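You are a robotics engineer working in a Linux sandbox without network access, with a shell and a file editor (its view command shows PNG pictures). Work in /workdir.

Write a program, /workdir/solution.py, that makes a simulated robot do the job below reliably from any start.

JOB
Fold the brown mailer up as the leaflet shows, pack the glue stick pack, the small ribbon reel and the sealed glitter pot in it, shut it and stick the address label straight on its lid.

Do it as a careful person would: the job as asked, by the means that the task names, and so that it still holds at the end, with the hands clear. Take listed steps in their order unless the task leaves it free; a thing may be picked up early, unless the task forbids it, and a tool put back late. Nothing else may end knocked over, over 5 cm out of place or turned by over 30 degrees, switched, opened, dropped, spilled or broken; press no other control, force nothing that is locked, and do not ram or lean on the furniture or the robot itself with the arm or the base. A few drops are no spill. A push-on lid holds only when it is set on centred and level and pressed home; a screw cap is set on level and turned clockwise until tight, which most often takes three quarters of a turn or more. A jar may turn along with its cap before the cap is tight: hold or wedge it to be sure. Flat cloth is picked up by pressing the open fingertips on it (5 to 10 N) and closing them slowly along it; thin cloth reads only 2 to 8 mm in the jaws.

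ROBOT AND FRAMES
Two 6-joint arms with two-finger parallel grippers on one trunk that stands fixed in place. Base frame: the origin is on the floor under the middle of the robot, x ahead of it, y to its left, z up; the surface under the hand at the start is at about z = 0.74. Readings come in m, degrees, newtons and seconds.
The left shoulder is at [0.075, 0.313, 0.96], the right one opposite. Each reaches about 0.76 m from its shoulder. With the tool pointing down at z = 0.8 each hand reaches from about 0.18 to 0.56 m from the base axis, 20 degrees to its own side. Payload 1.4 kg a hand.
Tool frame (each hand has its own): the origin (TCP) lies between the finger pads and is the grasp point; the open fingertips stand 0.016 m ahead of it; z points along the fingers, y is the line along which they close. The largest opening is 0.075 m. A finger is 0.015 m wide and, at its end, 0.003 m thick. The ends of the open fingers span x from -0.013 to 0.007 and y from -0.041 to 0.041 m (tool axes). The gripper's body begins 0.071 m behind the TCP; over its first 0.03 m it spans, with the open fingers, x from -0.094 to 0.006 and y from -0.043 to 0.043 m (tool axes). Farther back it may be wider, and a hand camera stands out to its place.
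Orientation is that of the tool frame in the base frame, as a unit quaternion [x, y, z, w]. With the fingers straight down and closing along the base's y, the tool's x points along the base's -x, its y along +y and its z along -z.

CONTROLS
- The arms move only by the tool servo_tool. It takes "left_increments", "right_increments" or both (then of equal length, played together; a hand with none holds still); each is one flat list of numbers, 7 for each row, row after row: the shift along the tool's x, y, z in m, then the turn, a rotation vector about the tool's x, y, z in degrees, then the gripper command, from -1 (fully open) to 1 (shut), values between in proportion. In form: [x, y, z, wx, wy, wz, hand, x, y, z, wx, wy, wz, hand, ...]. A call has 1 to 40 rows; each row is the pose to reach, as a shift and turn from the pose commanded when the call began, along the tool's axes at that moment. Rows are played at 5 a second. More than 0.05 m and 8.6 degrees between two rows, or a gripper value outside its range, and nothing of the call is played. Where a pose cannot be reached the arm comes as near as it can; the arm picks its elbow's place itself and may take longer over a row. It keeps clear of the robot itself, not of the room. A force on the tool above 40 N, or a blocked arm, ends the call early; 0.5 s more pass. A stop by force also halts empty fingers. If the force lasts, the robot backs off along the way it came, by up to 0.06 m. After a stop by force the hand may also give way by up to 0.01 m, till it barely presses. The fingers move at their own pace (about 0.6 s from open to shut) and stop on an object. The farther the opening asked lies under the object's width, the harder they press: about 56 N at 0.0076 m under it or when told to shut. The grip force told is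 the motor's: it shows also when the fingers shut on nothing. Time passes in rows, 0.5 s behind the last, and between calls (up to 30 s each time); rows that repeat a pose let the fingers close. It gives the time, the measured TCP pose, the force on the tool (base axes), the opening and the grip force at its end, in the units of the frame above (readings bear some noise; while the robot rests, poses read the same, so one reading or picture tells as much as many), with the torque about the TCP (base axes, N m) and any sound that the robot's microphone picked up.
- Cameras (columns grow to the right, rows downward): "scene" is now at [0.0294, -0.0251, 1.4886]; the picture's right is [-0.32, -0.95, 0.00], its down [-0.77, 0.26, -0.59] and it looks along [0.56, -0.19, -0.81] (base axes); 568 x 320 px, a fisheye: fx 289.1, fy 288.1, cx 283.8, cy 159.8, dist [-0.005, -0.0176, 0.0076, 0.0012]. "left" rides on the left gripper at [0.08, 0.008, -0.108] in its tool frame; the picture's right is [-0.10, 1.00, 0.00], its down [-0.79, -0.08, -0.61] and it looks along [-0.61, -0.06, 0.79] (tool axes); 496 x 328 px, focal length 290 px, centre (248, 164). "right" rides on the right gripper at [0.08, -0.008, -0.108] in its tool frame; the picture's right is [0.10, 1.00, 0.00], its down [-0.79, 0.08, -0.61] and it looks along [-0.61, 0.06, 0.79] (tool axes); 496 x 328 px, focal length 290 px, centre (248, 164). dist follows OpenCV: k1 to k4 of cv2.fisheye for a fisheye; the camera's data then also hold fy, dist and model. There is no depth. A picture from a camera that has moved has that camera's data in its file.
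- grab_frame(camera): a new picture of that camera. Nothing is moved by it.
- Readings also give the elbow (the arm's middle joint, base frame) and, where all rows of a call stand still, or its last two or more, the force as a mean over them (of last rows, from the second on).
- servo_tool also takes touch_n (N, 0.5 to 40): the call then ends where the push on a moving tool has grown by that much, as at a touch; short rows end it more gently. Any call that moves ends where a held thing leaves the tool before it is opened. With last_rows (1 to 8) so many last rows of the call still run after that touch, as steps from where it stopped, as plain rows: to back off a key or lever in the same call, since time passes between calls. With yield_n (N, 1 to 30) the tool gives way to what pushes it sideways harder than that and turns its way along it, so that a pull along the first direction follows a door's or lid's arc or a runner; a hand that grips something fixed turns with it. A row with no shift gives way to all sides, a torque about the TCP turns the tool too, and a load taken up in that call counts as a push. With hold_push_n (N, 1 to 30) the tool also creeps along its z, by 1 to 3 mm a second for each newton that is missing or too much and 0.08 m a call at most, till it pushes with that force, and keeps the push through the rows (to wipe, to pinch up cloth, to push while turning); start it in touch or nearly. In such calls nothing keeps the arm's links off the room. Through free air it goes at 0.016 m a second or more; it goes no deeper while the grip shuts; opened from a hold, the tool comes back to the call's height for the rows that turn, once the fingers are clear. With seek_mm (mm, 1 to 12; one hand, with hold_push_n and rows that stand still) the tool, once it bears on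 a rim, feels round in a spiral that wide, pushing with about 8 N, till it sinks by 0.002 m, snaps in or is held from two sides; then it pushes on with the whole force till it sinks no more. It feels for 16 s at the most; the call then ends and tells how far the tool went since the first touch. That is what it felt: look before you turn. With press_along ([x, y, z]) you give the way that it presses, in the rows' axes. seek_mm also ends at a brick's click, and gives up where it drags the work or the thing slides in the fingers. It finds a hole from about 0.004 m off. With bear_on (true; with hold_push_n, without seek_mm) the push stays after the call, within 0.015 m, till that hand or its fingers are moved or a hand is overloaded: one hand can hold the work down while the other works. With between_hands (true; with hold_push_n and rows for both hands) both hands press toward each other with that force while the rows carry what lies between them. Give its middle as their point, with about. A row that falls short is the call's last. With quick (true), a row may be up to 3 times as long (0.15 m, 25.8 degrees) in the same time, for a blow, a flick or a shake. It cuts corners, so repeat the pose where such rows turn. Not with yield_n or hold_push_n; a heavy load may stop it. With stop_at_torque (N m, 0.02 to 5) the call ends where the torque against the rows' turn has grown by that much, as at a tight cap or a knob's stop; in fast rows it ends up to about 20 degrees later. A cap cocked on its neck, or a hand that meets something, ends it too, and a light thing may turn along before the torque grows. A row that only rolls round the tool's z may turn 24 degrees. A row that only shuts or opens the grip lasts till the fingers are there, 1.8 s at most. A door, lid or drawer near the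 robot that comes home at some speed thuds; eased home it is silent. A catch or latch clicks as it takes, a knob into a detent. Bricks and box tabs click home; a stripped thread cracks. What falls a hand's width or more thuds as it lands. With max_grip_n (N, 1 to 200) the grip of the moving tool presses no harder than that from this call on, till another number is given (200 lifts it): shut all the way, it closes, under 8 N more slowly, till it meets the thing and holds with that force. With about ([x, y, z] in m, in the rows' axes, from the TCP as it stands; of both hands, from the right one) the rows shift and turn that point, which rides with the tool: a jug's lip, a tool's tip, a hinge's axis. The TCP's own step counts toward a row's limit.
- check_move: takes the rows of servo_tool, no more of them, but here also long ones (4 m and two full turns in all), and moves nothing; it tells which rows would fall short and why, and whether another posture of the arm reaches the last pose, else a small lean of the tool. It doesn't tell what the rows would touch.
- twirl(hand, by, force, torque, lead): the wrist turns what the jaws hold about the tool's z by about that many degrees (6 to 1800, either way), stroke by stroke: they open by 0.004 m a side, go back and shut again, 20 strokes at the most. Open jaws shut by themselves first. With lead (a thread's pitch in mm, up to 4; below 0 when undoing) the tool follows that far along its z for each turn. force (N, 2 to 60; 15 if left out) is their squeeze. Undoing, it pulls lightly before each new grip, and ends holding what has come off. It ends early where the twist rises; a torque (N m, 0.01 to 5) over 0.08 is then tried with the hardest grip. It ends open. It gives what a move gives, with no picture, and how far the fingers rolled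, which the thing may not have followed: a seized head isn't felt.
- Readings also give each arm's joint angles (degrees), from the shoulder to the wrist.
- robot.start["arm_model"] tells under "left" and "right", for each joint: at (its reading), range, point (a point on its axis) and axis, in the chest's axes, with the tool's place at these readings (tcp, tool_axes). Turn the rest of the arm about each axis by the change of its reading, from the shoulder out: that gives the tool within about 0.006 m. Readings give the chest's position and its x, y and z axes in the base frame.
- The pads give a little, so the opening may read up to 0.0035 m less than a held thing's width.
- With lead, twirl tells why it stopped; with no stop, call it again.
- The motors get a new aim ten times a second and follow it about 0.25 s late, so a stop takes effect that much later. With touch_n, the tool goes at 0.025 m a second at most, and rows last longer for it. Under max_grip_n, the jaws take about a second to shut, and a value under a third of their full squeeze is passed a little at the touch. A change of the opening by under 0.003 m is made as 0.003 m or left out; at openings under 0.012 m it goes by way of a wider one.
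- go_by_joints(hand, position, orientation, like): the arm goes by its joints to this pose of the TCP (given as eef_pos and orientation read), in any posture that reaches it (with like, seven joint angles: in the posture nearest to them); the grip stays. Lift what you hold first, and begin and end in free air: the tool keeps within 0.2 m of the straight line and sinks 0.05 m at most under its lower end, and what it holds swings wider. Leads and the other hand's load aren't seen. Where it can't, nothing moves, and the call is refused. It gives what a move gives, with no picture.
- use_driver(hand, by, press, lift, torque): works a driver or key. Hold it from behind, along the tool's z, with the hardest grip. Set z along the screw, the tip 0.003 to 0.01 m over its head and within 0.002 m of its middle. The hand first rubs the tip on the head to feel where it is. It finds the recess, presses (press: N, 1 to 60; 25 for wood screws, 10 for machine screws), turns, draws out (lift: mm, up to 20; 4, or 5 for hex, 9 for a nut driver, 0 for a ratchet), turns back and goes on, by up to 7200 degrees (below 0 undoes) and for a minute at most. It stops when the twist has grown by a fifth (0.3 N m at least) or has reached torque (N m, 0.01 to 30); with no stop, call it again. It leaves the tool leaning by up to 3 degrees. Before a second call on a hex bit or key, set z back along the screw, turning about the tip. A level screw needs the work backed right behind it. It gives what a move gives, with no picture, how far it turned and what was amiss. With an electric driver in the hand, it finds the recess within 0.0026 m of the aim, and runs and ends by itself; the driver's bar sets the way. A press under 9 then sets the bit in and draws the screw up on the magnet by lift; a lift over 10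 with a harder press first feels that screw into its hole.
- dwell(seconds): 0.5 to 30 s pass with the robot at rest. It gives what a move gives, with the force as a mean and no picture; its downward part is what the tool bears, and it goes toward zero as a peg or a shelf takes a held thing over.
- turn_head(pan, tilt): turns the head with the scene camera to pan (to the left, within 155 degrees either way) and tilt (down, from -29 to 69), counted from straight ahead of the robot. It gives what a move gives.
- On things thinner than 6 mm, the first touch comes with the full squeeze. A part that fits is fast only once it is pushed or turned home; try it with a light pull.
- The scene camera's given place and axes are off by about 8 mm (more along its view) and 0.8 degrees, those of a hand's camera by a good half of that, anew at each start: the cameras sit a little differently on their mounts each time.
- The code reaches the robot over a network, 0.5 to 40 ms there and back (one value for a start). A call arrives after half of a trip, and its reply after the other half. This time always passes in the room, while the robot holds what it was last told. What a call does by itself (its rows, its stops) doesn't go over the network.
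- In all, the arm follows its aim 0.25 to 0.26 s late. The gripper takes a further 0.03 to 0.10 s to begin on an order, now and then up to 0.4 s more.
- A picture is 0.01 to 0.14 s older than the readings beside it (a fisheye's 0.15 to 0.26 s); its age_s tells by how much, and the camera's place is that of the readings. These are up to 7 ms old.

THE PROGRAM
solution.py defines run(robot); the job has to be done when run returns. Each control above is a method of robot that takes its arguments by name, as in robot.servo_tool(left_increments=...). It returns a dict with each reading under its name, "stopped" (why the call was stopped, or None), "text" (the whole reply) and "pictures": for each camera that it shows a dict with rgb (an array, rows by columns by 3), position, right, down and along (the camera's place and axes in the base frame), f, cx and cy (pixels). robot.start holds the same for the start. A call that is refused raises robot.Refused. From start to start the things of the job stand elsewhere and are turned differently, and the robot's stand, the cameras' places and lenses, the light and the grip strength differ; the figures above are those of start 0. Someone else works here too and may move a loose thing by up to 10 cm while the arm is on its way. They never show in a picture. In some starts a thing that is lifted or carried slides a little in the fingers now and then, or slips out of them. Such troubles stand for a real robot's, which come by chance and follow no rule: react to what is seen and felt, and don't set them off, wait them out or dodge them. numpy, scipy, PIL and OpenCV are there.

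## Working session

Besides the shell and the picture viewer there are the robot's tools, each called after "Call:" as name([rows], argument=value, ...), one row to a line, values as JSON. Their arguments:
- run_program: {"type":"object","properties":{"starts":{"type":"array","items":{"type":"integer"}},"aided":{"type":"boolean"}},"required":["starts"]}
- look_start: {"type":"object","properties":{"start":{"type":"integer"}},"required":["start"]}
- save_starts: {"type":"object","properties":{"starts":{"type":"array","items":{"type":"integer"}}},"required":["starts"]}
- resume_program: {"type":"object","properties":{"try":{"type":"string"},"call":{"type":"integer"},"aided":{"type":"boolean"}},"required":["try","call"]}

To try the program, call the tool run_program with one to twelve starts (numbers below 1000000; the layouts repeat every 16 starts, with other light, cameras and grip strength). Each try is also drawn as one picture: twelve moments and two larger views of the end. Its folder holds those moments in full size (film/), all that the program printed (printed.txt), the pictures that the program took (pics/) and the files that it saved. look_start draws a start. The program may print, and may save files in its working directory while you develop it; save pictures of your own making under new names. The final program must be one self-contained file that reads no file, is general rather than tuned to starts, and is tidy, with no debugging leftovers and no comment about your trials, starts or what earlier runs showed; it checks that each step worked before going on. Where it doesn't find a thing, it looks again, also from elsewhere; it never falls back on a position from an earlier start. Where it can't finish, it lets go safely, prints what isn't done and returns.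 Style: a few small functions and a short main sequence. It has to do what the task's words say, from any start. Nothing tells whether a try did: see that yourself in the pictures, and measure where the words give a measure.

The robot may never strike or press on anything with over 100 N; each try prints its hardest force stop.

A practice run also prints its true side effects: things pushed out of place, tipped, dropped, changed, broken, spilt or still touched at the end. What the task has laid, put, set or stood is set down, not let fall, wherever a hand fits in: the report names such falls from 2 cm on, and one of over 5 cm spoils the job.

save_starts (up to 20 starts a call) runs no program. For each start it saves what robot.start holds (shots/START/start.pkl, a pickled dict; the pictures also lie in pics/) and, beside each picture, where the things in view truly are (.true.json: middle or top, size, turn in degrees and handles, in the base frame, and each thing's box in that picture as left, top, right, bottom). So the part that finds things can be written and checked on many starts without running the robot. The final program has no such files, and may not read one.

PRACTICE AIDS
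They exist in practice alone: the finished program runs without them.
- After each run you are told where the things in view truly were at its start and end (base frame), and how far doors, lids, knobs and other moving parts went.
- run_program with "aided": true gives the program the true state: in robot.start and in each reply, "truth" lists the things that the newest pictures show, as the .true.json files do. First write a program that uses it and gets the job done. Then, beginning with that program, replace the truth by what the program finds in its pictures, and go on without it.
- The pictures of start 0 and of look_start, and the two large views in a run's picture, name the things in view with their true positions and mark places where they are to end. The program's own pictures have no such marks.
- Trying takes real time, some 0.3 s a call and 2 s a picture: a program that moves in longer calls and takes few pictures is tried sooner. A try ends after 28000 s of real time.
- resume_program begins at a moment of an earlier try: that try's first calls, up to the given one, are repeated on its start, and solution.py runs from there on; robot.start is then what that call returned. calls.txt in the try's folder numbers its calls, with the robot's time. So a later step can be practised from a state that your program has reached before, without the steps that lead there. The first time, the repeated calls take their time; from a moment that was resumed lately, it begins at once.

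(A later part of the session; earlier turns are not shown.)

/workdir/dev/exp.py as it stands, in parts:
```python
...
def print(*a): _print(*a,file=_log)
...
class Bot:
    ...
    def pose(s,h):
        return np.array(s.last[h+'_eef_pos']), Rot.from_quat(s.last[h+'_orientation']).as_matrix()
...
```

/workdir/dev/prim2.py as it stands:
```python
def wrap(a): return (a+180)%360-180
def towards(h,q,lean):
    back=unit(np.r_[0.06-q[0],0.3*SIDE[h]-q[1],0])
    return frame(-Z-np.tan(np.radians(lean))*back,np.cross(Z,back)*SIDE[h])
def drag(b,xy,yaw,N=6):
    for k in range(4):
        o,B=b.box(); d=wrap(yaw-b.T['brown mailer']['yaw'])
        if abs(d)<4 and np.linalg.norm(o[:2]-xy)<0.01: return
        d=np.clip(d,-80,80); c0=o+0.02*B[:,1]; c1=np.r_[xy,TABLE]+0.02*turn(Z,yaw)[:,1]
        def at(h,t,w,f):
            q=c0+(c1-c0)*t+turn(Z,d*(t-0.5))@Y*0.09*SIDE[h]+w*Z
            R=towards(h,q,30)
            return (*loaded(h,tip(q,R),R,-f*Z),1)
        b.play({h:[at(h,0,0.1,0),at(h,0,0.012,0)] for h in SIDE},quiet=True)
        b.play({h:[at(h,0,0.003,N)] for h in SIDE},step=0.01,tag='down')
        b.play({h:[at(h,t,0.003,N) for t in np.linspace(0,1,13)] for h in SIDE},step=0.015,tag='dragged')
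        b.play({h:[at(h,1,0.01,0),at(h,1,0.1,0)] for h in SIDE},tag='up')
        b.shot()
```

```bash
mkdir -p /workdir/src; cd /workdir/src; cat > 10_geometry.py <<'EOF'
"""Fold the mailer, pack the three items, shut it and stick the address label on its lid.

Lengths are in metres and angles in degrees. The mailer's own axes are u (to its right), v (from the
front wall to the lid) and w (up). Its pose, its crease angles and the errors of both arms and of all
cameras are estimated together by fitting a model of the blank to the edges seen in the pictures.
"""
from collections import namedtuple

import cv2
import numpy as np
from scipy.ndimage import map_coordinates, uniform_filter1d
from scipy.spatial.transform import Rotation

TABLE = 0.74
SIDE = {'left': 1, 'right': -1}
OTHER = {'left': 'right', 'right': 'left'}
X, Y, Z = np.eye(3)
DOWN = np.diag([-1., 1, -1])


class Trouble(Exception):
    """A step did not go as planned."""


# ---------------------------------------------------------------- geometry

def sind(a):
    return np.sin(np.radians(a))


def cosd(a):
    return np.cos(np.radians(a))


def wrap(a):
    return (a + 180) % 360 - 180


def unit(v):
    return v / (np.linalg.norm(v, axis=-1, keepdims=True) + 1e-12)


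def spin(vector):
    return cv2.Rodrigues(np.radians(np.asarray(vector, float)))[0]


def spin_between(A, B):
    return Rotation.from_matrix(A.T @ B).as_rotvec(degrees=True)


def frame(z, x):
    z = unit(z)
    x = unit(x - z * (z @ x))
    return np.column_stack([x, np.cross(z, x), z])


def shifts(axes):
    """Twists (velocity of the origin, rate of turn) of unit shifts along these axes."""
    return np.hstack([axes, 0 * axes])


def turns(axes, points):
    """Twists of turns by one degree about these axes through these points."""
    return np.radians(np.hstack([np.cross(points, axes), axes]))


def camera_of(picture):
    return np.array(picture['position']), np.column_stack([picture['right'], picture['down'], picture['along']])


def project(picture, camera, points):
    """Pixels of points in the base frame."""
    d = (points - camera[0]) @ camera[1]
    centre = [picture['cx'], picture['cy']]
    if picture.get('model') != 'fisheye':
        return d[..., :2] / np.maximum(d[..., 2:], 1e-3) * picture['f'] + centre
    r = np.hypot(d[..., :1], d[..., 1:2]) + 1e-9
    a = np.arctan2(r, d[..., 2:])
    a = a * (1 + sum(k * a ** (2 * i + 2) for i, k in enumerate(picture['dist'])))
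    return d[..., :2] * a / r * [picture['f'], picture['fy']] + centre


def sample(image, pixels):
    return map_coordinates(image, [pixels[..., 1], pixels[..., 0]], order=1, cval=np.nan)

EOF
cat > 20_arm.py <<'EOF'

# ---------------------------------------------------------------- the arms

LIMITS = np.array([[-148, 173], [-88, 118], [2, 175], [-88, 88], [2, 178], [-118, 118]], float)
STIFFNESS = np.array([80, 80, 80, 11, 11, 11.])  # N m per radian
TIP = 0.016                                      # the fingertips stand this far ahead of the TCP


def shoulder(hand):
    return np.array([0.06, 0.3 * SIDE[hand], 0.96])


def joints(hand, tip, R):
    """Joint angles for a pose of the fingertips, and how many degrees they stay within their limits."""
    s = SIDE[hand]
    wrist = tip - R @ [0.044, 0, 0.1663 + TIP] - shoulder(hand)
    swing = np.degrees(np.arctan2(wrist[1], wrist[0]))
    pitch, yaw, roll = Rotation.from_matrix(spin(-swing * Z) @ R @ DOWN).as_euler('YXZ', degrees=True)
    r, h = np.hypot(*wrist[:2]) - 0.02 + 0.074 * sind(pitch), wrist[2] + 0.074 * cosd(pitch)
    a, b, d = 0.264, 0.2522, np.hypot(r, h)
    bend, rise = np.degrees(np.arccos(np.clip([(d * d - a * a - b * b) / (2 * a * b), (d * d + a * a - b * b) / (2 * a * d)], -1, 1)))
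    upper, elbow = np.degrees(np.arctan2(r, h)) - rise, bend + 13.76
    q = np.array([-s * swing, upper, elbow, 180 + pitch - upper - elbow, 90 + s * yaw, s * roll])
    return q, min(*(q - LIMITS[:, 0]), *(LIMITS[:, 1] - q), 1000 * (a + b - d) - 2)


def forward(hand, q):
    """The pose of the fingertips for joint angles, and each joint's axis and a point on it."""
    s = SIDE[hand]
    links = [(shoulder(hand), -s * Z, 0), ([0.02, 0, 0], Y, 0), ([0, 0, 0.264], Y, 90),
             ([0.245, 0, 0.06], Y, 90), ([0, 0, -0.074], s * X, 90), ([0, 0, 0], s * Z, 0)]
    p, R, axes, points = np.zeros(3), np.eye(3), [], []
    for (offset, axis, zero), angle in zip(links, q):
        p = p + R @ offset
        axes.append(R @ axis)
        points.append(p)
        R = R @ spin(axis * (angle - zero))
    return p + R @ [-0.044, 0, -0.1663 - TIP], R @ DOWN, np.array(axes), np.array(points)


def as_it_is(hand, errors, tip, R):
    """The true pose for a pose that is read, and the twists of the errors: shift, tilt, joint offsets."""
    tilt, base = spin([*errors[3:5], 0]), shoulder(hand)
    tip, R, axes, points = forward(hand, joints(hand, tip, R)[0] + errors[5:11])
    moved = (np.vstack([tip, base, base, points]) - base) @ tilt.T + base + errors[:3]
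    return moved[0], tilt @ R, np.vstack([shifts(np.eye(3)), turns(np.vstack([X, Y, axes @ tilt.T]), moved[1:])])


def command_for(hand, errors, tip, R, force):
    """The joint angles to command for the soft arm to be at a true pose and exert a force there."""
    tilt, base = spin([*errors[3:5], 0]), shoulder(hand)
    tip = tilt.T @ (tip - errors[:3] - base) + base
    q, margin = joints(hand, tip, tilt.T @ R)
    axes, points = forward(hand, q)[2:]
    q = q - errors[5:11] + np.degrees(np.cross(axes, tip - points) @ force / STIFFNESS)
    return q, min(margin + 5, *(q - LIMITS[:, 0]), *(LIMITS[:, 1] - q), q[2] - 16)

EOF
cat > 30_mailer.py <<'EOF'

# ---------------------------------------------------------------- the mailer

Panel = namedtuple('Panel', 'parent crease way outline')
HALF_CARD = 0.0015


def mailer_panels():
    """Each panel's parent, a point of its crease, the way it points and its outline, all as it lies flat."""
    middle = {
        'base': (None, 0, 0, [(88.5, -51.5), (88.5, 51.5)]),
        'front': ('base', -51.5, -1, [(0, -94), (8.5, -98.5), (11, -104.5), (85, -104.5), (85, -51.5)]),
        'back': ('base', 51.5, 1, [(85, 51.5), (85, 104.5)]),
        'lid': ('back', 104.5, 1, [(77, 104.5), (77, 204)]),
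        'flap': ('lid', 204, 1, [(73, 204), (73, 233), (70, 241), (64, 248), (54, 252)])}
    ear = [(85, 53), (131, 53), (131, 86.5), (106, 101), (85, 101.5)]
    sides = {
        'front ear': ('front', 85, [(u, -v) for u, v in ear[::-1]]),
        'back ear': ('back', 85, ear),
        'outer': ('base', 88.5, [(88.5, -52), (141.5, -52), (141.5, 52), (88.5, 52)]),
        'top': ('outer', 141.5, [(141.5, -48.3), (148, -48.3), (148, 48.3), (141.5, 48.3)]),
        'inner': ('top', 148, [(148, -48.3), (197, -45.7), (197, 45.7), (148, 48.3)]),
        'wing': ('lid', 77, [(77, 106.5), (88, 109), (100, 118), (112, 133), (121.5, 150), (121.5, 181), (77, 201)])}
    panels = {name: (parent, (0, v), (0, way), half + [(-a, b) for a, b in half[::-1] if a])
              for name, (parent, v, way, half) in middle.items()}
    for hand, s in SIDE.items():
        for name, (parent, u, outline) in sides.items():
            panels[f'{hand} {name}'] = (f'{hand} {parent}' if parent in sides else parent, (-s * u, 0), (-s, 0),
                                        [(-s * a, b) for a, b in outline[::-s]])
    return {name: Panel(parent, np.r_[crease, 1.5] / 1000, np.r_[way, 0.], np.array([(u, v, 1.5) for u, v in outline]) / 1000)
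            for name, (parent, crease, way, outline) in panels.items()}


PANELS = mailer_panels()
NAMES = list(PANELS)
CREASES = NAMES[1:]


def carries(crease, name):
    return name is not None and (name == crease or carries(crease, PANELS[name].parent))


def panel_map():
    """Which panel covers each square millimetre of the flat blank; -1 for none."""
    cells = np.full((600, 600), -1, np.int16)
    for k, panel in enumerate(PANELS.values()):
        cv2.fillPoly(cells, [np.int32(np.round(panel.outline[:, :2] * 1000 + 300))], k)
    return cells


def panel_at(flat):
    cell = np.int32(np.clip(np.round(flat[..., :2] * 1000 + 300), 0, 599))
    return PANEL_MAP[cell[..., 1], cell[..., 0]]


def rim_points(spacing=0.007):
    """Points along all panel outlines: the panel, the place, the outward direction and whether the card is cut there."""
    found = []
    for k, panel in enumerate(PANELS.values()):
        for a, b in zip(panel.outline, np.roll(panel.outline, -1, 0)):
            count = int(np.linalg.norm(b - a) / spacing) + 1
            for t in (np.arange(count) + 0.5) / count:
                point, out = a + t * (b - a), np.cross(unit(b - a), Z)
                beyond = panel_at(point + 0.002 * out)
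                found.append((k, point, out, beyond < 0 or NAMES[beyond] != panel.parent and PANELS[NAMES[beyond]].parent != NAMES[k]))
    return [np.array(column) for column in zip(*found)]


PANEL_MAP = panel_map()
RIM_PANEL, RIM_POINT, RIM_OUT, RIM_CUT = rim_points()
RIM_CARRIED = np.array([[carries(crease, name) for crease in CREASES] for name in NAMES])[RIM_PANEL]


def fold(pose, angles):
    """Each panel's turn and shift from flat to base coordinates, and the twists of x, y, yaw and all creases."""
    placed = {'base': (spin(pose[2] * Z), np.array([*pose[:2], TABLE]))}
    axes, points = [Z], [placed['base'][1]]
    for name, angle in zip(CREASES, angles):
        panel = PANELS[name]
        R, t = placed[panel.parent]
        axis = np.array([panel.way[1], -panel.way[0], 0])
        bent = R @ spin(axis * angle)
        axes.append(R @ axis)
        points.append(t + R @ panel.crease)
        placed[name] = bent, points[-1] - bent @ panel.crease
    R, t = map(np.array, zip(*placed.values()))
    return R, t, np.vstack([shifts(np.array([X, Y])), turns(np.array(axes), np.array(points))])


def first_hit(R, t, eye, points):
    """The panel that the ray from the eye through each point meets first; -1 for none."""
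    start = np.einsum('kji,kj->ki', R, eye - t)[:, None]
    rays = (points - eye) @ R
    reach = (HALF_CARD * (1 + np.sign(start[..., 2] - HALF_CARD)) - start[..., 2]) / (rays[..., 2] + 1e-12)
    met = (panel_at(start + reach[..., None] * rays) == np.arange(len(R))[:, None]) & (reach > 0)
    return np.where(met.any(0), np.where(met, reach, np.inf).argmin(0), -1)

EOF
cd /workdir; python3 - <<'EOF'
import pickle,numpy as np,cv2
ims=[]
for s in range(16):
    st=pickle.load(open(f'shots/{s}/start.pkl','rb'))
    if s<6:
        for h in ('left','right'):
            ims.append(cv2.resize(st['pictures'][h]['rgb'][90:200,140:360,::-1],None,fx=1.8,fy=1.8,interpolation=cv2.INTER_CUBIC))
    print(s,st['left_grip_width'],st['right_grip_width'],st['pictures']['left']['f'],st['pictures']['left']['rgb'].shape,st['pictures']['scene']['f'],st['pictures']['scene']['rgb'].shape,st['pictures']['scene'].get('model'),st['pictures']['left'].get('model'))
H,W=ims[0].shape[:2]
ims=[cv2.resize(i,(W,H)) for i in ims]
cv2.imwrite('v/a.png',np.vstack([np.hstack(ims[i:i+4]) for i in (0,4,8)]))
EOF
```

```text
0 0.0751 0.0751 289.6 (328, 496, 3) 289.1 (320, 568, 3) fisheye None
1 0.0749 0.0749 289.6 (328, 496, 3) 289.1 (320, 568, 3) fisheye None
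2 0.075 0.075 289.6 (328, 496, 3) 289.1 (320, 568, 3) fisheye None
3 0.075 0.075 289.6 (328, 496, 3) 289.1 (320, 568, 3) fisheye None
4 0.0749 0.0749 289.6 (328, 496, 3) 289.1 (320, 568, 3) fisheye None
5 0.075 0.075 289.6 (328, 496, 3) 289.1 (320, 568, 3) fisheye None
6 0.0749 0.0749 289.6 (328, 496, 3) 289.1 (320, 568, 3) fisheye None
7 0.0749 0.0749 289.6 (328, 496, 3) 289.1 (320, 568, 3) fisheye None
8 0.0751 0.0751 289.6 (328, 496, 3) 289.1 (320, 568, 3) fisheye None
9 0.0751 0.0751 289.6 (328, 496, 3) 289.1 (320, 568, 3) fisheye None
10 0.075 0.075 289.6 (328, 496, 3) 289.1 (320, 568, 3) fisheye None
11 0.075 0.075 289.6 (328, 496, 3) 289.1 (320, 568, 3) fisheye None
12 0.075 0.075 289.6 (328, 496, 3) 289.1 (320, 568, 3) fisheye None
13 0.0749 0.0749 289.6 (328, 496, 3) 289.1 (320, 568, 3) fisheye None
14 0.0749 0.0749 289.6 (328, 496, 3) 289.1 (320, 568, 3) fisheye None
15 0.0749 0.0749 289.6 (328, 496, 3) 289.1 (320, 568, 3) fisheye None
```

View /workdir/v/a.png

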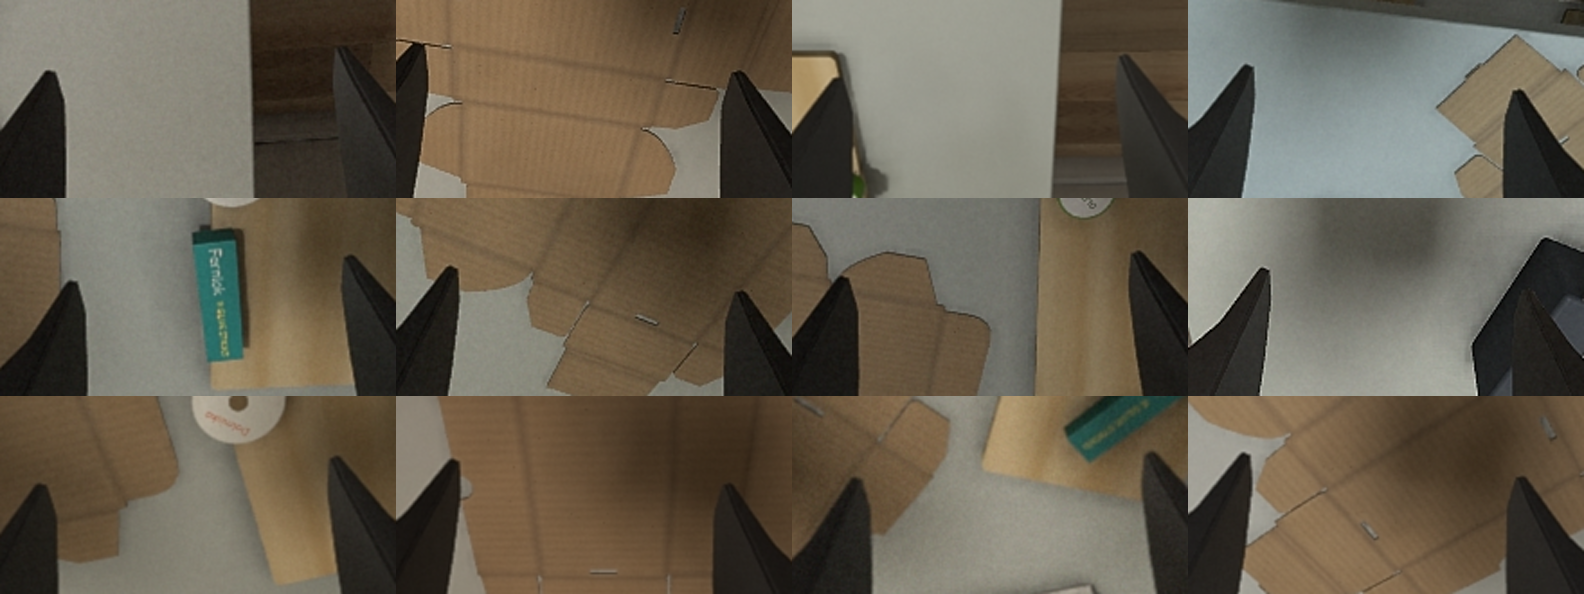

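```bash
cd /workdir && ls && ls dev src runs && cat mk.sh
```

```text
dev
mk.sh
pics
runs
shots
solution.py
src
start0
v
dev:
base0.py
box.py
cal1.py
cal2.py
cal24.pkl
cal3.py
cal4.py
cam.py
core.py
e1.py
e10.py
e11.py
e12.py
e13.py
e14.py
e15.py
e16.py
e17.py
e18.py
e19.py
e2.py
e20.py
e3.py
e4.py
e5.py
e6.py
e7.py
e8.py
e9.py
edges.py
exp.py
fit_arms.py
fit_arms2.py
fit_arms3.py
fit_trunk.py
hand.py
mont.py
p1.py
plan.py
plot.py
prim.py
prim2.py
rect.py
trunkpts.pkl
vis0.py

runs:
002_start1
003_start9
004_start14
005_start14
006_start14
007_start14
008_start14
009_start14
010_start14
011_start14
012_start14
013_start14
014_start9
015_start14
016_start14
017_start14
018_start6
019_start9
020_start9
021_start14
022_start14
023_start9
024_start9

src:
10_geometry.py
20_arm.py
30_mailer.py
#!/bin/bash
cd /workdir; cat dev/core.py dev/hand.py dev/box.py dev/exp.py dev/prim.py dev/prim2.py "$@" > solution.py
```

```bash
cd /workdir && cat src/10_geometry.py src/20_arm.py src/30_mailer.py
```

```text
"""Fold the mailer, pack the three items, shut it and stick the address label on its lid.

Lengths are in metres and angles in degrees. The mailer's own axes are u (to its right), v (from the
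front wall to the lid) and w (up). Its pose, its crease angles and the errors of both arms and of all
cameras are estimated together by fitting a model of the blank to the edges seen in the pictures.
"""
from collections import namedtuple

import cv2
import numpy as np
from scipy.ndimage import map_coordinates, uniform_filter1d
from scipy.spatial.transform import Rotation

TABLE = 0.74
SIDE = {'left': 1, 'right': -1}
OTHER = {'left': 'right', 'right': 'left'}
X, Y, Z = np.eye(3)
DOWN = np.diag([-1., 1, -1])


class Trouble(Exception):
    """A step did not go as planned."""


# ---------------------------------------------------------------- geometry

def sind(a):
    return np.sin(np.radians(a))


def cosd(a):
    return np.cos(np.radians(a))


def wrap(a):
    return (a + 180) % 360 - 180


def unit(v):
    return v / (np.linalg.norm(v, axis=-1, keepdims=True) + 1e-12)


def spin(vector):
    return cv2.Rodrigues(np.radians(np.asarray(vector, float)))[0]


def spin_between(A, B):
    return Rotation.from_matrix(A.T @ B).as_rotvec(degrees=True)


def frame(z, x):
    z = unit(z)
    x = unit(x - z * (z @ x))
    return np.column_stack([x, np.cross(z, x), z])


def shifts(axes):
    """Twists (velocity of the origin, rate of turn) of unit shifts along these axes."""
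    return np.hstack([axes, 0 * axes])


def turns(axes, points):
    """Twists of turns by one degree about these axes through these points."""
    return np.radians(np.hstack([np.cross(points, axes), axes]))


def camera_of(picture):
    return np.array(picture['position']), np.column_stack([picture['right'], picture['down'], picture['along']])


def project(picture, camera, points):
    """Pixels of points in the base frame."""
    d = (points - camera[0]) @ camera[1]
    centre = [picture['cx'], picture['cy']]
    if picture.get('model') != 'fisheye':
        return d[..., :2] / np.maximum(d[..., 2:], 1e-3) * picture['f'] + centre
    r = np.hypot(d[..., :1], d[..., 1:2]) + 1e-9
    a = np.arctan2(r, d[..., 2:])
    a = a * (1 + sum(k * a ** (2 * i + 2) for i, k in enumerate(picture['dist'])))
    return d[..., :2] * a / r * [picture['f'], picture['fy']] + centre


def sample(image, pixels):
    return map_coordinates(image, [pixels[..., 1], pixels[..., 0]], order=1, cval=np.nan)


# ---------------------------------------------------------------- the arms

LIMITS = np.array([[-148, 173], [-88, 118], [2, 175], [-88, 88], [2, 178], [-118, 118]], float)
STIFFNESS = np.array([80, 80, 80, 11, 11, 11.])  # N m per radian
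TIP = 0.016                                      # the fingertips stand this far ahead of the TCP


def shoulder(hand):
    return np.array([0.06, 0.3 * SIDE[hand], 0.96])


def joints(hand, tip, R):
    """Joint angles for a pose of the fingertips, and how many degrees they stay within their limits."""
    s = SIDE[hand]
    wrist = tip - R @ [0.044, 0, 0.1663 + TIP] - shoulder(hand)
    swing = np.degrees(np.arctan2(wrist[1], wrist[0]))
    pitch, yaw, roll = Rotation.from_matrix(spin(-swing * Z) @ R @ DOWN).as_euler('YXZ', degrees=True)
    r, h = np.hypot(*wrist[:2]) - 0.02 + 0.074 * sind(pitch), wrist[2] + 0.074 * cosd(pitch)
    a, b, d = 0.264, 0.2522, np.hypot(r, h)
    bend, rise = np.degrees(np.arccos(np.clip([(d * d - a * a - b * b) / (2 * a * b), (d * d + a * a - b * b) / (2 * a * d)], -1, 1)))
    upper, elbow = np.degrees(np.arctan2(r, h)) - rise, bend + 13.76
    q = np.array([-s * swing, upper, elbow, 180 + pitch - upper - elbow, 90 + s * yaw, s * roll])
    return q, min(*(q - LIMITS[:, 0]), *(LIMITS[:, 1] - q), 1000 * (a + b - d) - 2)


def forward(hand, q):
    """The pose of the fingertips for joint angles, and each joint's axis and a point on it."""
    s = SIDE[hand]
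    links = [(shoulder(hand), -s * Z, 0), ([0.02, 0, 0], Y, 0), ([0, 0, 0.264], Y, 90),
             ([0.245, 0, 0.06], Y, 90), ([0, 0, -0.074], s * X, 90), ([0, 0, 0], s * Z, 0)]
    p, R, axes, points = np.zeros(3), np.eye(3), [], []
    for (offset, axis, zero), angle in zip(links, q):
        p = p + R @ offset
        axes.append(R @ axis)
        points.append(p)
        R = R @ spin(axis * (angle - zero))
    return p + R @ [-0.044, 0, -0.1663 - TIP], R @ DOWN, np.array(axes), np.array(points)


def as_it_is(hand, errors, tip, R):
    """The true pose for a pose that is read, and the twists of the errors: shift, tilt, joint offsets."""
    tilt, base = spin([*errors[3:5], 0]), shoulder(hand)
    tip, R, axes, points = forward(hand, joints(hand, tip, R)[0] + errors[5:11])
    moved = (np.vstack([tip, base, base, points]) - base) @ tilt.T + base + errors[:3]
    return moved[0], tilt @ R, np.vstack([shifts(np.eye(3)), turns(np.vstack([X, Y, axes @ tilt.T]), moved[1:])])


def command_for(hand, errors, tip, R, force):
    """The joint angles to command for the soft arm to be at a true pose and exert a force there."""
    tilt, base = spin([*errors[3:5], 0]), shoulder(hand)
    tip = tilt.T @ (tip - errors[:3] - base) + base
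    q, margin = joints(hand, tip, tilt.T @ R)
    axes, points = forward(hand, q)[2:]
    q = q - errors[5:11] + np.degrees(np.cross(axes, tip - points) @ force / STIFFNESS)
    return q, min(margin + 5, *(q - LIMITS[:, 0]), *(LIMITS[:, 1] - q), q[2] - 16)


# ---------------------------------------------------------------- the mailer

Panel = namedtuple('Panel', 'parent crease way outline')
HALF_CARD = 0.0015


def mailer_panels():
    """Each panel's parent, a point of its crease, the way it points and its outline, all as it lies flat."""
    middle = {
        'base': (None, 0, 0, [(88.5, -51.5), (88.5, 51.5)]),
        'front': ('base', -51.5, -1, [(0, -94), (8.5, -98.5), (11, -104.5), (85, -104.5), (85, -51.5)]),
        'back': ('base', 51.5, 1, [(85, 51.5), (85, 104.5)]),
        'lid': ('back', 104.5, 1, [(77, 104.5), (77, 204)]),
        'flap': ('lid', 204, 1, [(73, 204), (73, 233), (70, 241), (64, 248), (54, 252)])}
    ear = [(85, 53), (131, 53), (131, 86.5), (106, 101), (85, 101.5)]
    sides = {
        'front ear': ('front', 85, [(u, -v) for u, v in ear[::-1]]),
        'back ear': ('back', 85, ear),
        'outer': ('base', 88.5, [(88.5, -52), (141.5, -52), (141.5, 52), (88.5, 52)]),
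        'top': ('outer', 141.5, [(141.5, -48.3), (148, -48.3), (148, 48.3), (141.5, 48.3)]),
        'inner': ('top', 148, [(148, -48.3), (197, -45.7), (197, 45.7), (148, 48.3)]),
        'wing': ('lid', 77, [(77, 106.5), (88, 109), (100, 118), (112, 133), (121.5, 150), (121.5, 181), (77, 201)])}
    panels = {name: (parent, (0, v), (0, way), half + [(-a, b) for a, b in half[::-1] if a])
              for name, (parent, v, way, half) in middle.items()}
    for hand, s in SIDE.items():
        for name, (parent, u, outline) in sides.items():
            panels[f'{hand} {name}'] = (f'{hand} {parent}' if parent in sides else parent, (-s * u, 0), (-s, 0),
                                        [(-s * a, b) for a, b in outline[::-s]])
    return {name: Panel(parent, np.r_[crease, 1.5] / 1000, np.r_[way, 0.], np.array([(u, v, 1.5) for u, v in outline]) / 1000)
            for name, (parent, crease, way, outline) in panels.items()}


PANELS = mailer_panels()
NAMES = list(PANELS)
CREASES = NAMES[1:]


def carries(crease, name):
    return name is not None and (name == crease or carries(crease, PANELS[name].parent))


def panel_map():
    """Which panel covers each square millimetre of the flat blank; -1 for none."""
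    cells = np.full((600, 600), -1, np.int16)
    for k, panel in enumerate(PANELS.values()):
        cv2.fillPoly(cells, [np.int32(np.round(panel.outline[:, :2] * 1000 + 300))], k)
    return cells


def panel_at(flat):
    cell = np.int32(np.clip(np.round(flat[..., :2] * 1000 + 300), 0, 599))
    return PANEL_MAP[cell[..., 1], cell[..., 0]]


def rim_points(spacing=0.007):
    """Points along all panel outlines: the panel, the place, the outward direction and whether the card is cut there."""
    found = []
    for k, panel in enumerate(PANELS.values()):
        for a, b in zip(panel.outline, np.roll(panel.outline, -1, 0)):
            count = int(np.linalg.norm(b - a) / spacing) + 1
            for t in (np.arange(count) + 0.5) / count:
                point, out = a + t * (b - a), np.cross(unit(b - a), Z)
                beyond = panel_at(point + 0.002 * out)
                found.append((k, point, out, beyond < 0 or NAMES[beyond] != panel.parent and PANELS[NAMES[beyond]].parent != NAMES[k]))
    return [np.array(column) for column in zip(*found)]


PANEL_MAP = panel_map()
RIM_PANEL, RIM_POINT, RIM_OUT, RIM_CUT = rim_points()
RIM_CARRIED = np.array([[carries(crease, name) for crease in CREASES] for name in NAMES])[RIM_PANEL]


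def fold(pose, angles):
    """Each panel's turn and shift from flat to base coordinates, and the twists of x, y, yaw and all creases."""
    placed = {'base': (spin(pose[2] * Z), np.array([*pose[:2], TABLE]))}
    axes, points = [Z], [placed['base'][1]]
    for name, angle in zip(CREASES, angles):
        panel = PANELS[name]
        R, t = placed[panel.parent]
        axis = np.array([panel.way[1], -panel.way[0], 0])
        bent = R @ spin(axis * angle)
        axes.append(R @ axis)
        points.append(t + R @ panel.crease)
        placed[name] = bent, points[-1] - bent @ panel.crease
    R, t = map(np.array, zip(*placed.values()))
    return R, t, np.vstack([shifts(np.array([X, Y])), turns(np.array(axes), np.array(points))])


def first_hit(R, t, eye, points):
    """The panel that the ray from the eye through each point meets first; -1 for none."""
    start = np.einsum('kji,kj->ki', R, eye - t)[:, None]
    rays = (points - eye) @ R
    reach = (HALF_CARD * (1 + np.sign(start[..., 2] - HALF_CARD)) - start[..., 2]) / (rays[..., 2] + 1e-12)
    met = (panel_at(start + reach[..., None] * rays) == np.arange(len(R))[:, None]) & (reach > 0)
    return np.where(met.any(0), np.where(met, reach, np.inf).argmin(0), -1)
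```

```bash
cd /workdir && cat dev/core.py dev/exp.py dev/prim.py dev/prim2.py
```

```text
import numpy as np, cv2
from scipy.spatial.transform import Rotation as Rot

SIDE = {'left': 1, 'right': -1}
DOWN = np.diag([-1., 1, -1])
X, Y, Z = np.eye(3)

def unit(v):
    v = np.asarray(v, float)
    return v / np.linalg.norm(v)

def turn(axis, degrees):
    return Rot.from_rotvec(unit(axis) * np.radians(degrees)).as_matrix()

def frame(z, x):
    z = unit(z)
    x = unit(np.asarray(x, float) - z * (z @ x))
    return np.column_stack([x, np.cross(z, x), z])

LIMITS = np.array([[-148, 173], [-88, 118], [2, 175], [-88, 88], [2, 178], [-118, 118]], float)

def joints(hand, p, R):
    """Joint angles for a tool pose, and the least distance to a limit in degrees."""
    s = SIDE[hand]
    wrist = p - 0.1663 * R[:, 2] - 0.044 * R[:, 0] - [0.06, 0.3 * s, 0.96]
    swing = np.degrees(np.arctan2(wrist[1], wrist[0]))
    pitch, yaw, roll = Rot.from_matrix(turn(Z, -swing) @ R @ DOWN).as_euler('YXZ', degrees=True)
    r = np.hypot(wrist[0], wrist[1]) - 0.02 + 0.074 * np.sin(np.radians(pitch))
    h = wrist[2] + 0.074 * np.cos(np.radians(pitch))
    a, b, d = 0.264, 0.2522, np.hypot(r, h)
    if d >= a + b:
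        return None, -1000 * (d - a - b) - 10
    bend = np.degrees(np.arccos(np.clip((d * d - a * a - b * b) / (2 * a * b), -1, 1)))
    upper = np.degrees(np.arctan2(r, h) - np.arccos(np.clip((d * d + a * a - b * b) / (2 * a * d), -1, 1)))
    elbow = bend + 13.76
    q = np.array([-s * swing, upper, elbow, 180 + pitch - upper - elbow, 90 + s * yaw, s * roll])
    return q, min(np.min(q - LIMITS[:, 0]), np.min(LIMITS[:, 1] - q), bend - 10)

def forward(hand, q):
    """Tool pose for joint angles, and the Jacobian of the TCP (per radian)."""
    s = SIDE[hand]
    links = [([0.06, 0.3 * s, 0.96], -s * Z, 0), ([0.02, 0, 0], Y, 0), ([0, 0, 0.264], Y, 90),
             ([0.245, 0, 0.06], Y, 90), ([0, 0, -0.074], s * X, 90), ([0, 0, 0], s * Z, 0)]
    p, R, axes, points = np.zeros(3), np.eye(3), [], []
    for (offset, axis, zero), angle in zip(links, q):
        p = p + R @ offset
        axes.append(R @ axis)
        points.append(p)
        R = R @ turn(axis, angle - zero)
    p = p + R @ [-0.044, 0, -0.1663]
    return p, R @ DOWN, np.array([[*np.cross(a, p - o), *a] for a, o in zip(axes, points)]).T

STIFFNESS = np.array([80, 80, 80, 11, 11, 11.])

def loaded(hand, p, R, force):
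    """The pose to command so that the soft arm, held at this pose, exerts this force with its fingertips."""
    q = joints(hand, p, R)[0]
    torque = forward(hand, q)[2].T @ np.r_[force, np.cross(0.016 * R[:, 2], force)]
    return forward(hand, q + np.degrees(torque / STIFFNESS))[:2]
import os, pickle, json
np.set_printoptions(precision=4, suppress=True, linewidth=200)
_log=open('log.txt','w',buffering=1)
_print=print
def print(*a): _print(*a,file=_log)
def tip(q,R): return np.asarray(q)-0.016*R[:,2]
def sind(a): return np.sin(np.radians(a))
def cosd(a): return np.cos(np.radians(a))
def short(n): return n.replace('brown mailer ','').replace('right','R').replace('left','L').replace(' wall','').replace(' ','')
def fmt(v): return '('+' '.join(f'{x:.0f}' for x in v)+')'
class Bot:
    def __init__(s, robot):
        s.r=robot; s.last=robot.start; s.T={}; s.note(robot.start); s.shots=[]; s.hist=[]
        s.cmd={h:s.pose(h) for h in SIDE}
        s.g={h:float(np.clip(1-2*s.last[h+'_grip_width']/0.075,-1,1)) for h in SIDE}
        for h in SIDE:
            if s.g[h]<-0.95: s.g[h]=-1
            if s.g[h]>0.95: s.g[h]=1
    def note(s,r):
        s.seen=[t['name'] for t in r.get('truth',[])]
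        for t in r.get('truth',[]): s.T[t['name']]=t
    def pose(s,h):
        return np.array(s.last[h+'_eef_pos']), Rot.from_quat(s.last[h+'_orientation']).as_matrix()
    def force(s,h): return np.array(s.last[h+'_contact_force'])
    def angles(s):
        m=s.T.get('brown mailer',{})
        return f"{fmt(1000*np.array(m.get('centre',[])))} {m.get('yaw')} t{m.get('tilt')} "+' '.join(f"{short(n)}={s.T[n]['now']:.0f}" for n in sorted(s.seen) if 'now' in s.T[n] and abs(s.T[n]['now'])>0.6)
    def box(s):
        t=s.T['brown mailer']; return np.array([*t['centre'][:2],0.74]), turn(Z,t['yaw'])
    def shot(s,c='scene',tag=''):
        r=s.r.grab_frame(camera=c); s.note(r)
        s.shots.append(dict(cam=c,tag=tag,pic=r['pictures'][c],truth=dict(s.T),read={k:v for k,v in s.last.items() if k not in('pictures','truth','text')}))
        pickle.dump(s.shots,open('shots.pkl','wb'))
        return r['pictures'][c]
    def play(s,paths,step=0.04,deg=8,hold=0,tag='',quiet=False,**kw):
        """paths: hand -> list of (p,R[,g]) waypoints, all equally long"""
        rows={h:[] for h in paths}; cur={h:(*s.cmd[h],s.g[h]) for h in paths}
        for k in range(len(next(iter(paths.values())))):
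            n=1; seg={}
            for h,pa in paths.items():
                w=pa[k]; p=cur[h][0] if w[0] is None else np.array(w[0],float); R=cur[h][1] if w[1] is None else w[1]; g=w[2] if len(w)>2 and w[2] is not None else cur[h][2]
                rv=Rot.from_matrix(cur[h][1].T@R).as_rotvec()
                n=max(n,int(np.ceil(np.linalg.norm(p-cur[h][0])/step-1e-6)),int(np.ceil(np.degrees(np.linalg.norm(rv))/deg-1e-6))); seg[h]=(p,R,g,rv)
            for h,(p,R,g,rv) in seg.items():
                p0,R0,g0=cur[h]
                rows[h]+=[(p0+(p-p0)*i/n,R0@Rot.from_rotvec(rv*i/n).as_matrix(),g0+(g-g0)*i/n) for i in range(1,n+1)]
                cur[h]=(p,R,g)
        for h in rows:
            rows[h]+=[rows[h][-1]]*hold
            m=min(joints(h,p,R)[1] for p,R,g in rows[h])
            if m<0: print('!! margin',h,round(m,1))
        N=len(next(iter(rows.values())))
        for i in range(0,N,40):
            a={}
            for h in rows:
                p0,R0=s.cmd[h]
                a[h+'_increments']=[float(v) for p,R,g in rows[h][i:i+40] for v in (*(R0.T@(p-p0)),*Rot.from_matrix(R0.T@R).as_rotvec(degrees=True),g)]
            s.last=s.r.servo_tool(**a,**kw); s.note(s.last)
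            for h in rows:
                e=rows[h][i:i+40][-1]; s.cmd[h]=e[:2]; s.g[h]=e[2]
            s.hist.append(dict(cmd=dict(s.cmd),kw=kw,tag=tag,read={k:v for k,v in s.last.items() if k not in('pictures','truth','text')})); pickle.dump(s.hist,open('hist.pkl','wb'))
            extra=[l for l in s.last['text'].split('\n') if not l.startswith(('left_','right_','time_s','chest','head','left joints','right joints'))]
            if extra: print('   >>',' | '.join(extra)[:400])
            short_=s.last['stopped'] or 'out of reach' in s.last['text']
            if short_ or 'hold_push_n' in kw:
                for h in rows: s.cmd[h]=s.pose(h)
                if short_: break
        if not quiet: s.show(tag,paths)
        return s.last
    def show(s,tag,hands=SIDE):
        o=f"[{tag}]"; oo,B=s.box() if 'brown mailer' in s.T else (np.zeros(3),np.eye(3))
        for h in hands:
            q,Q=s.pose(h); p,R=s.cmd[h]
            o+=f" {h[0]}: {fmt(B.T@(q+0.016*Q[:,2]-oo)*1000)} e{fmt(B.T@(q-p)*1000)} F{fmt(B.T@s.force(h))}"
        print(o,'|',s.angles())
    def move(s,h,p,R=None,g=None,**kw): return s.play({h:[(p,R,g)]},**kw)
    def check(s,h,poses):
        p0,R0=s.cmd[h]
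        r=s.r.check_move(**{h+'_increments':[float(v) for p,R in poses for v in (*(R0.T@(p-p0)),*Rot.from_matrix(R0.T@R).as_rotvec(degrees=True),s.g[h])]})
        return r
    def wait(s,t=0.5,tag='dwell'):
        s.last=s.r.dwell(seconds=t); s.note(s.last); s.show(tag,[])
def tool(B,lu,lv,az):
    return B@frame(-np.array([np.tan(np.radians(lu)),np.tan(np.radians(lv)),1]),[cosd(az),sind(az),0])
def G(opening): return 1-opening/0.0375
def press(b,h,q,R,N=20,via=0.08):
    b.play({h:[(tip(q+via*Z,R),R,1),(tip(q+0.012*Z,R),R)]},quiet=True)
    b.move(h,*loaded(h,tip(q+0.003*Z,R),R,-N*Z),tag='press',step=0.012)
def unpress(b,h,q,R,up=0.08):
    b.move(h,tip(q+0.005*Z,R),R,quiet=True,step=0.02); b.move(h,tip(q+up*Z,R),R,quiet=True)
def edge_lift(b,h,hinge,inward,L,R,N,T,angles,opening=0.03):
    f=-R[:,1] if R[:,1]@inward>0 else R[:,1]
    at=lambda q: tip(q,R)-opening/2*f
    E=lambda d,w: hinge-(L+d)*inward+w*Z
    b.play({h:[(at(E(0.012,0.06)),R,G(opening)),(at(E(0.012,0.01)),R)]},quiet=True)
    b.move(h,at(E(0.012,-0.006)),quiet=True,step=0.005)
    z=(b.pose(h)[0]+0.016*R[:,2]+opening/2*f)[2]-TABLE; print('z',z)
    b.move(h,at(E(0.012,z)),quiet=True)
    b.move(h,at(E(-0.005,z-0.001)),tag='slide',step=0.003)
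    b.move(h,*loaded(h,at(E(0,z)),R,N*inward-1*Z),tag='push',step=0.01)
    e=lambda a: cosd(a)*inward-sind(a)*Z
    for a in angles:
        b.move(h,*loaded(h,at(hinge+z*Z-L*e(a)),R,N*e(a)+T*min(1,a/20)*e(a-90)),tag=f'a{a}',step=0.012)
    for d in (8,16,24):
        b.move(h,*loaded(h,at(hinge+z*Z-L*e(a-d)),R,N*(1-d/40)*e(a-d)+T*(1-d/20)*e(a-d-90)),tag=f'ease{a-d}',step=0.012)
    b.move(h,at(hinge+z*Z-(L+0.002)*e(a-d)),R,tag='ease',step=0.012)
    b.move(h,at(hinge+z*Z-(L+0.02)*e(a-d)),R,tag='off')
def wrap(a): return (a+180)%360-180
def towards(h,q,lean):
    back=unit(np.r_[0.06-q[0],0.3*SIDE[h]-q[1],0])
    return frame(-Z-np.tan(np.radians(lean))*back,np.cross(Z,back)*SIDE[h])
def drag(b,xy,yaw,N=6):
    for k in range(4):
        o,B=b.box(); d=wrap(yaw-b.T['brown mailer']['yaw'])
        if abs(d)<4 and np.linalg.norm(o[:2]-xy)<0.01: return
        d=np.clip(d,-80,80); c0=o+0.02*B[:,1]; c1=np.r_[xy,TABLE]+0.02*turn(Z,yaw)[:,1]
        def at(h,t,w,f):
            q=c0+(c1-c0)*t+turn(Z,d*(t-0.5))@Y*0.09*SIDE[h]+w*Z
            R=towards(h,q,30)
            return (*loaded(h,tip(q,R),R,-f*Z),1)
        b.play({h:[at(h,0,0.1,0),at(h,0,0.012,0)] for h in SIDE},quiet=True)
        b.play({h:[at(h,0,0.003,N)] for h in SIDE},step=0.01,tag='down')
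        b.play({h:[at(h,t,0.003,N) for t in np.linspace(0,1,13)] for h in SIDE},step=0.015,tag='dragged')
        b.play({h:[at(h,1,0.01,0),at(h,1,0.1,0)] for h in SIDE},tag='up')
        b.shot()
```

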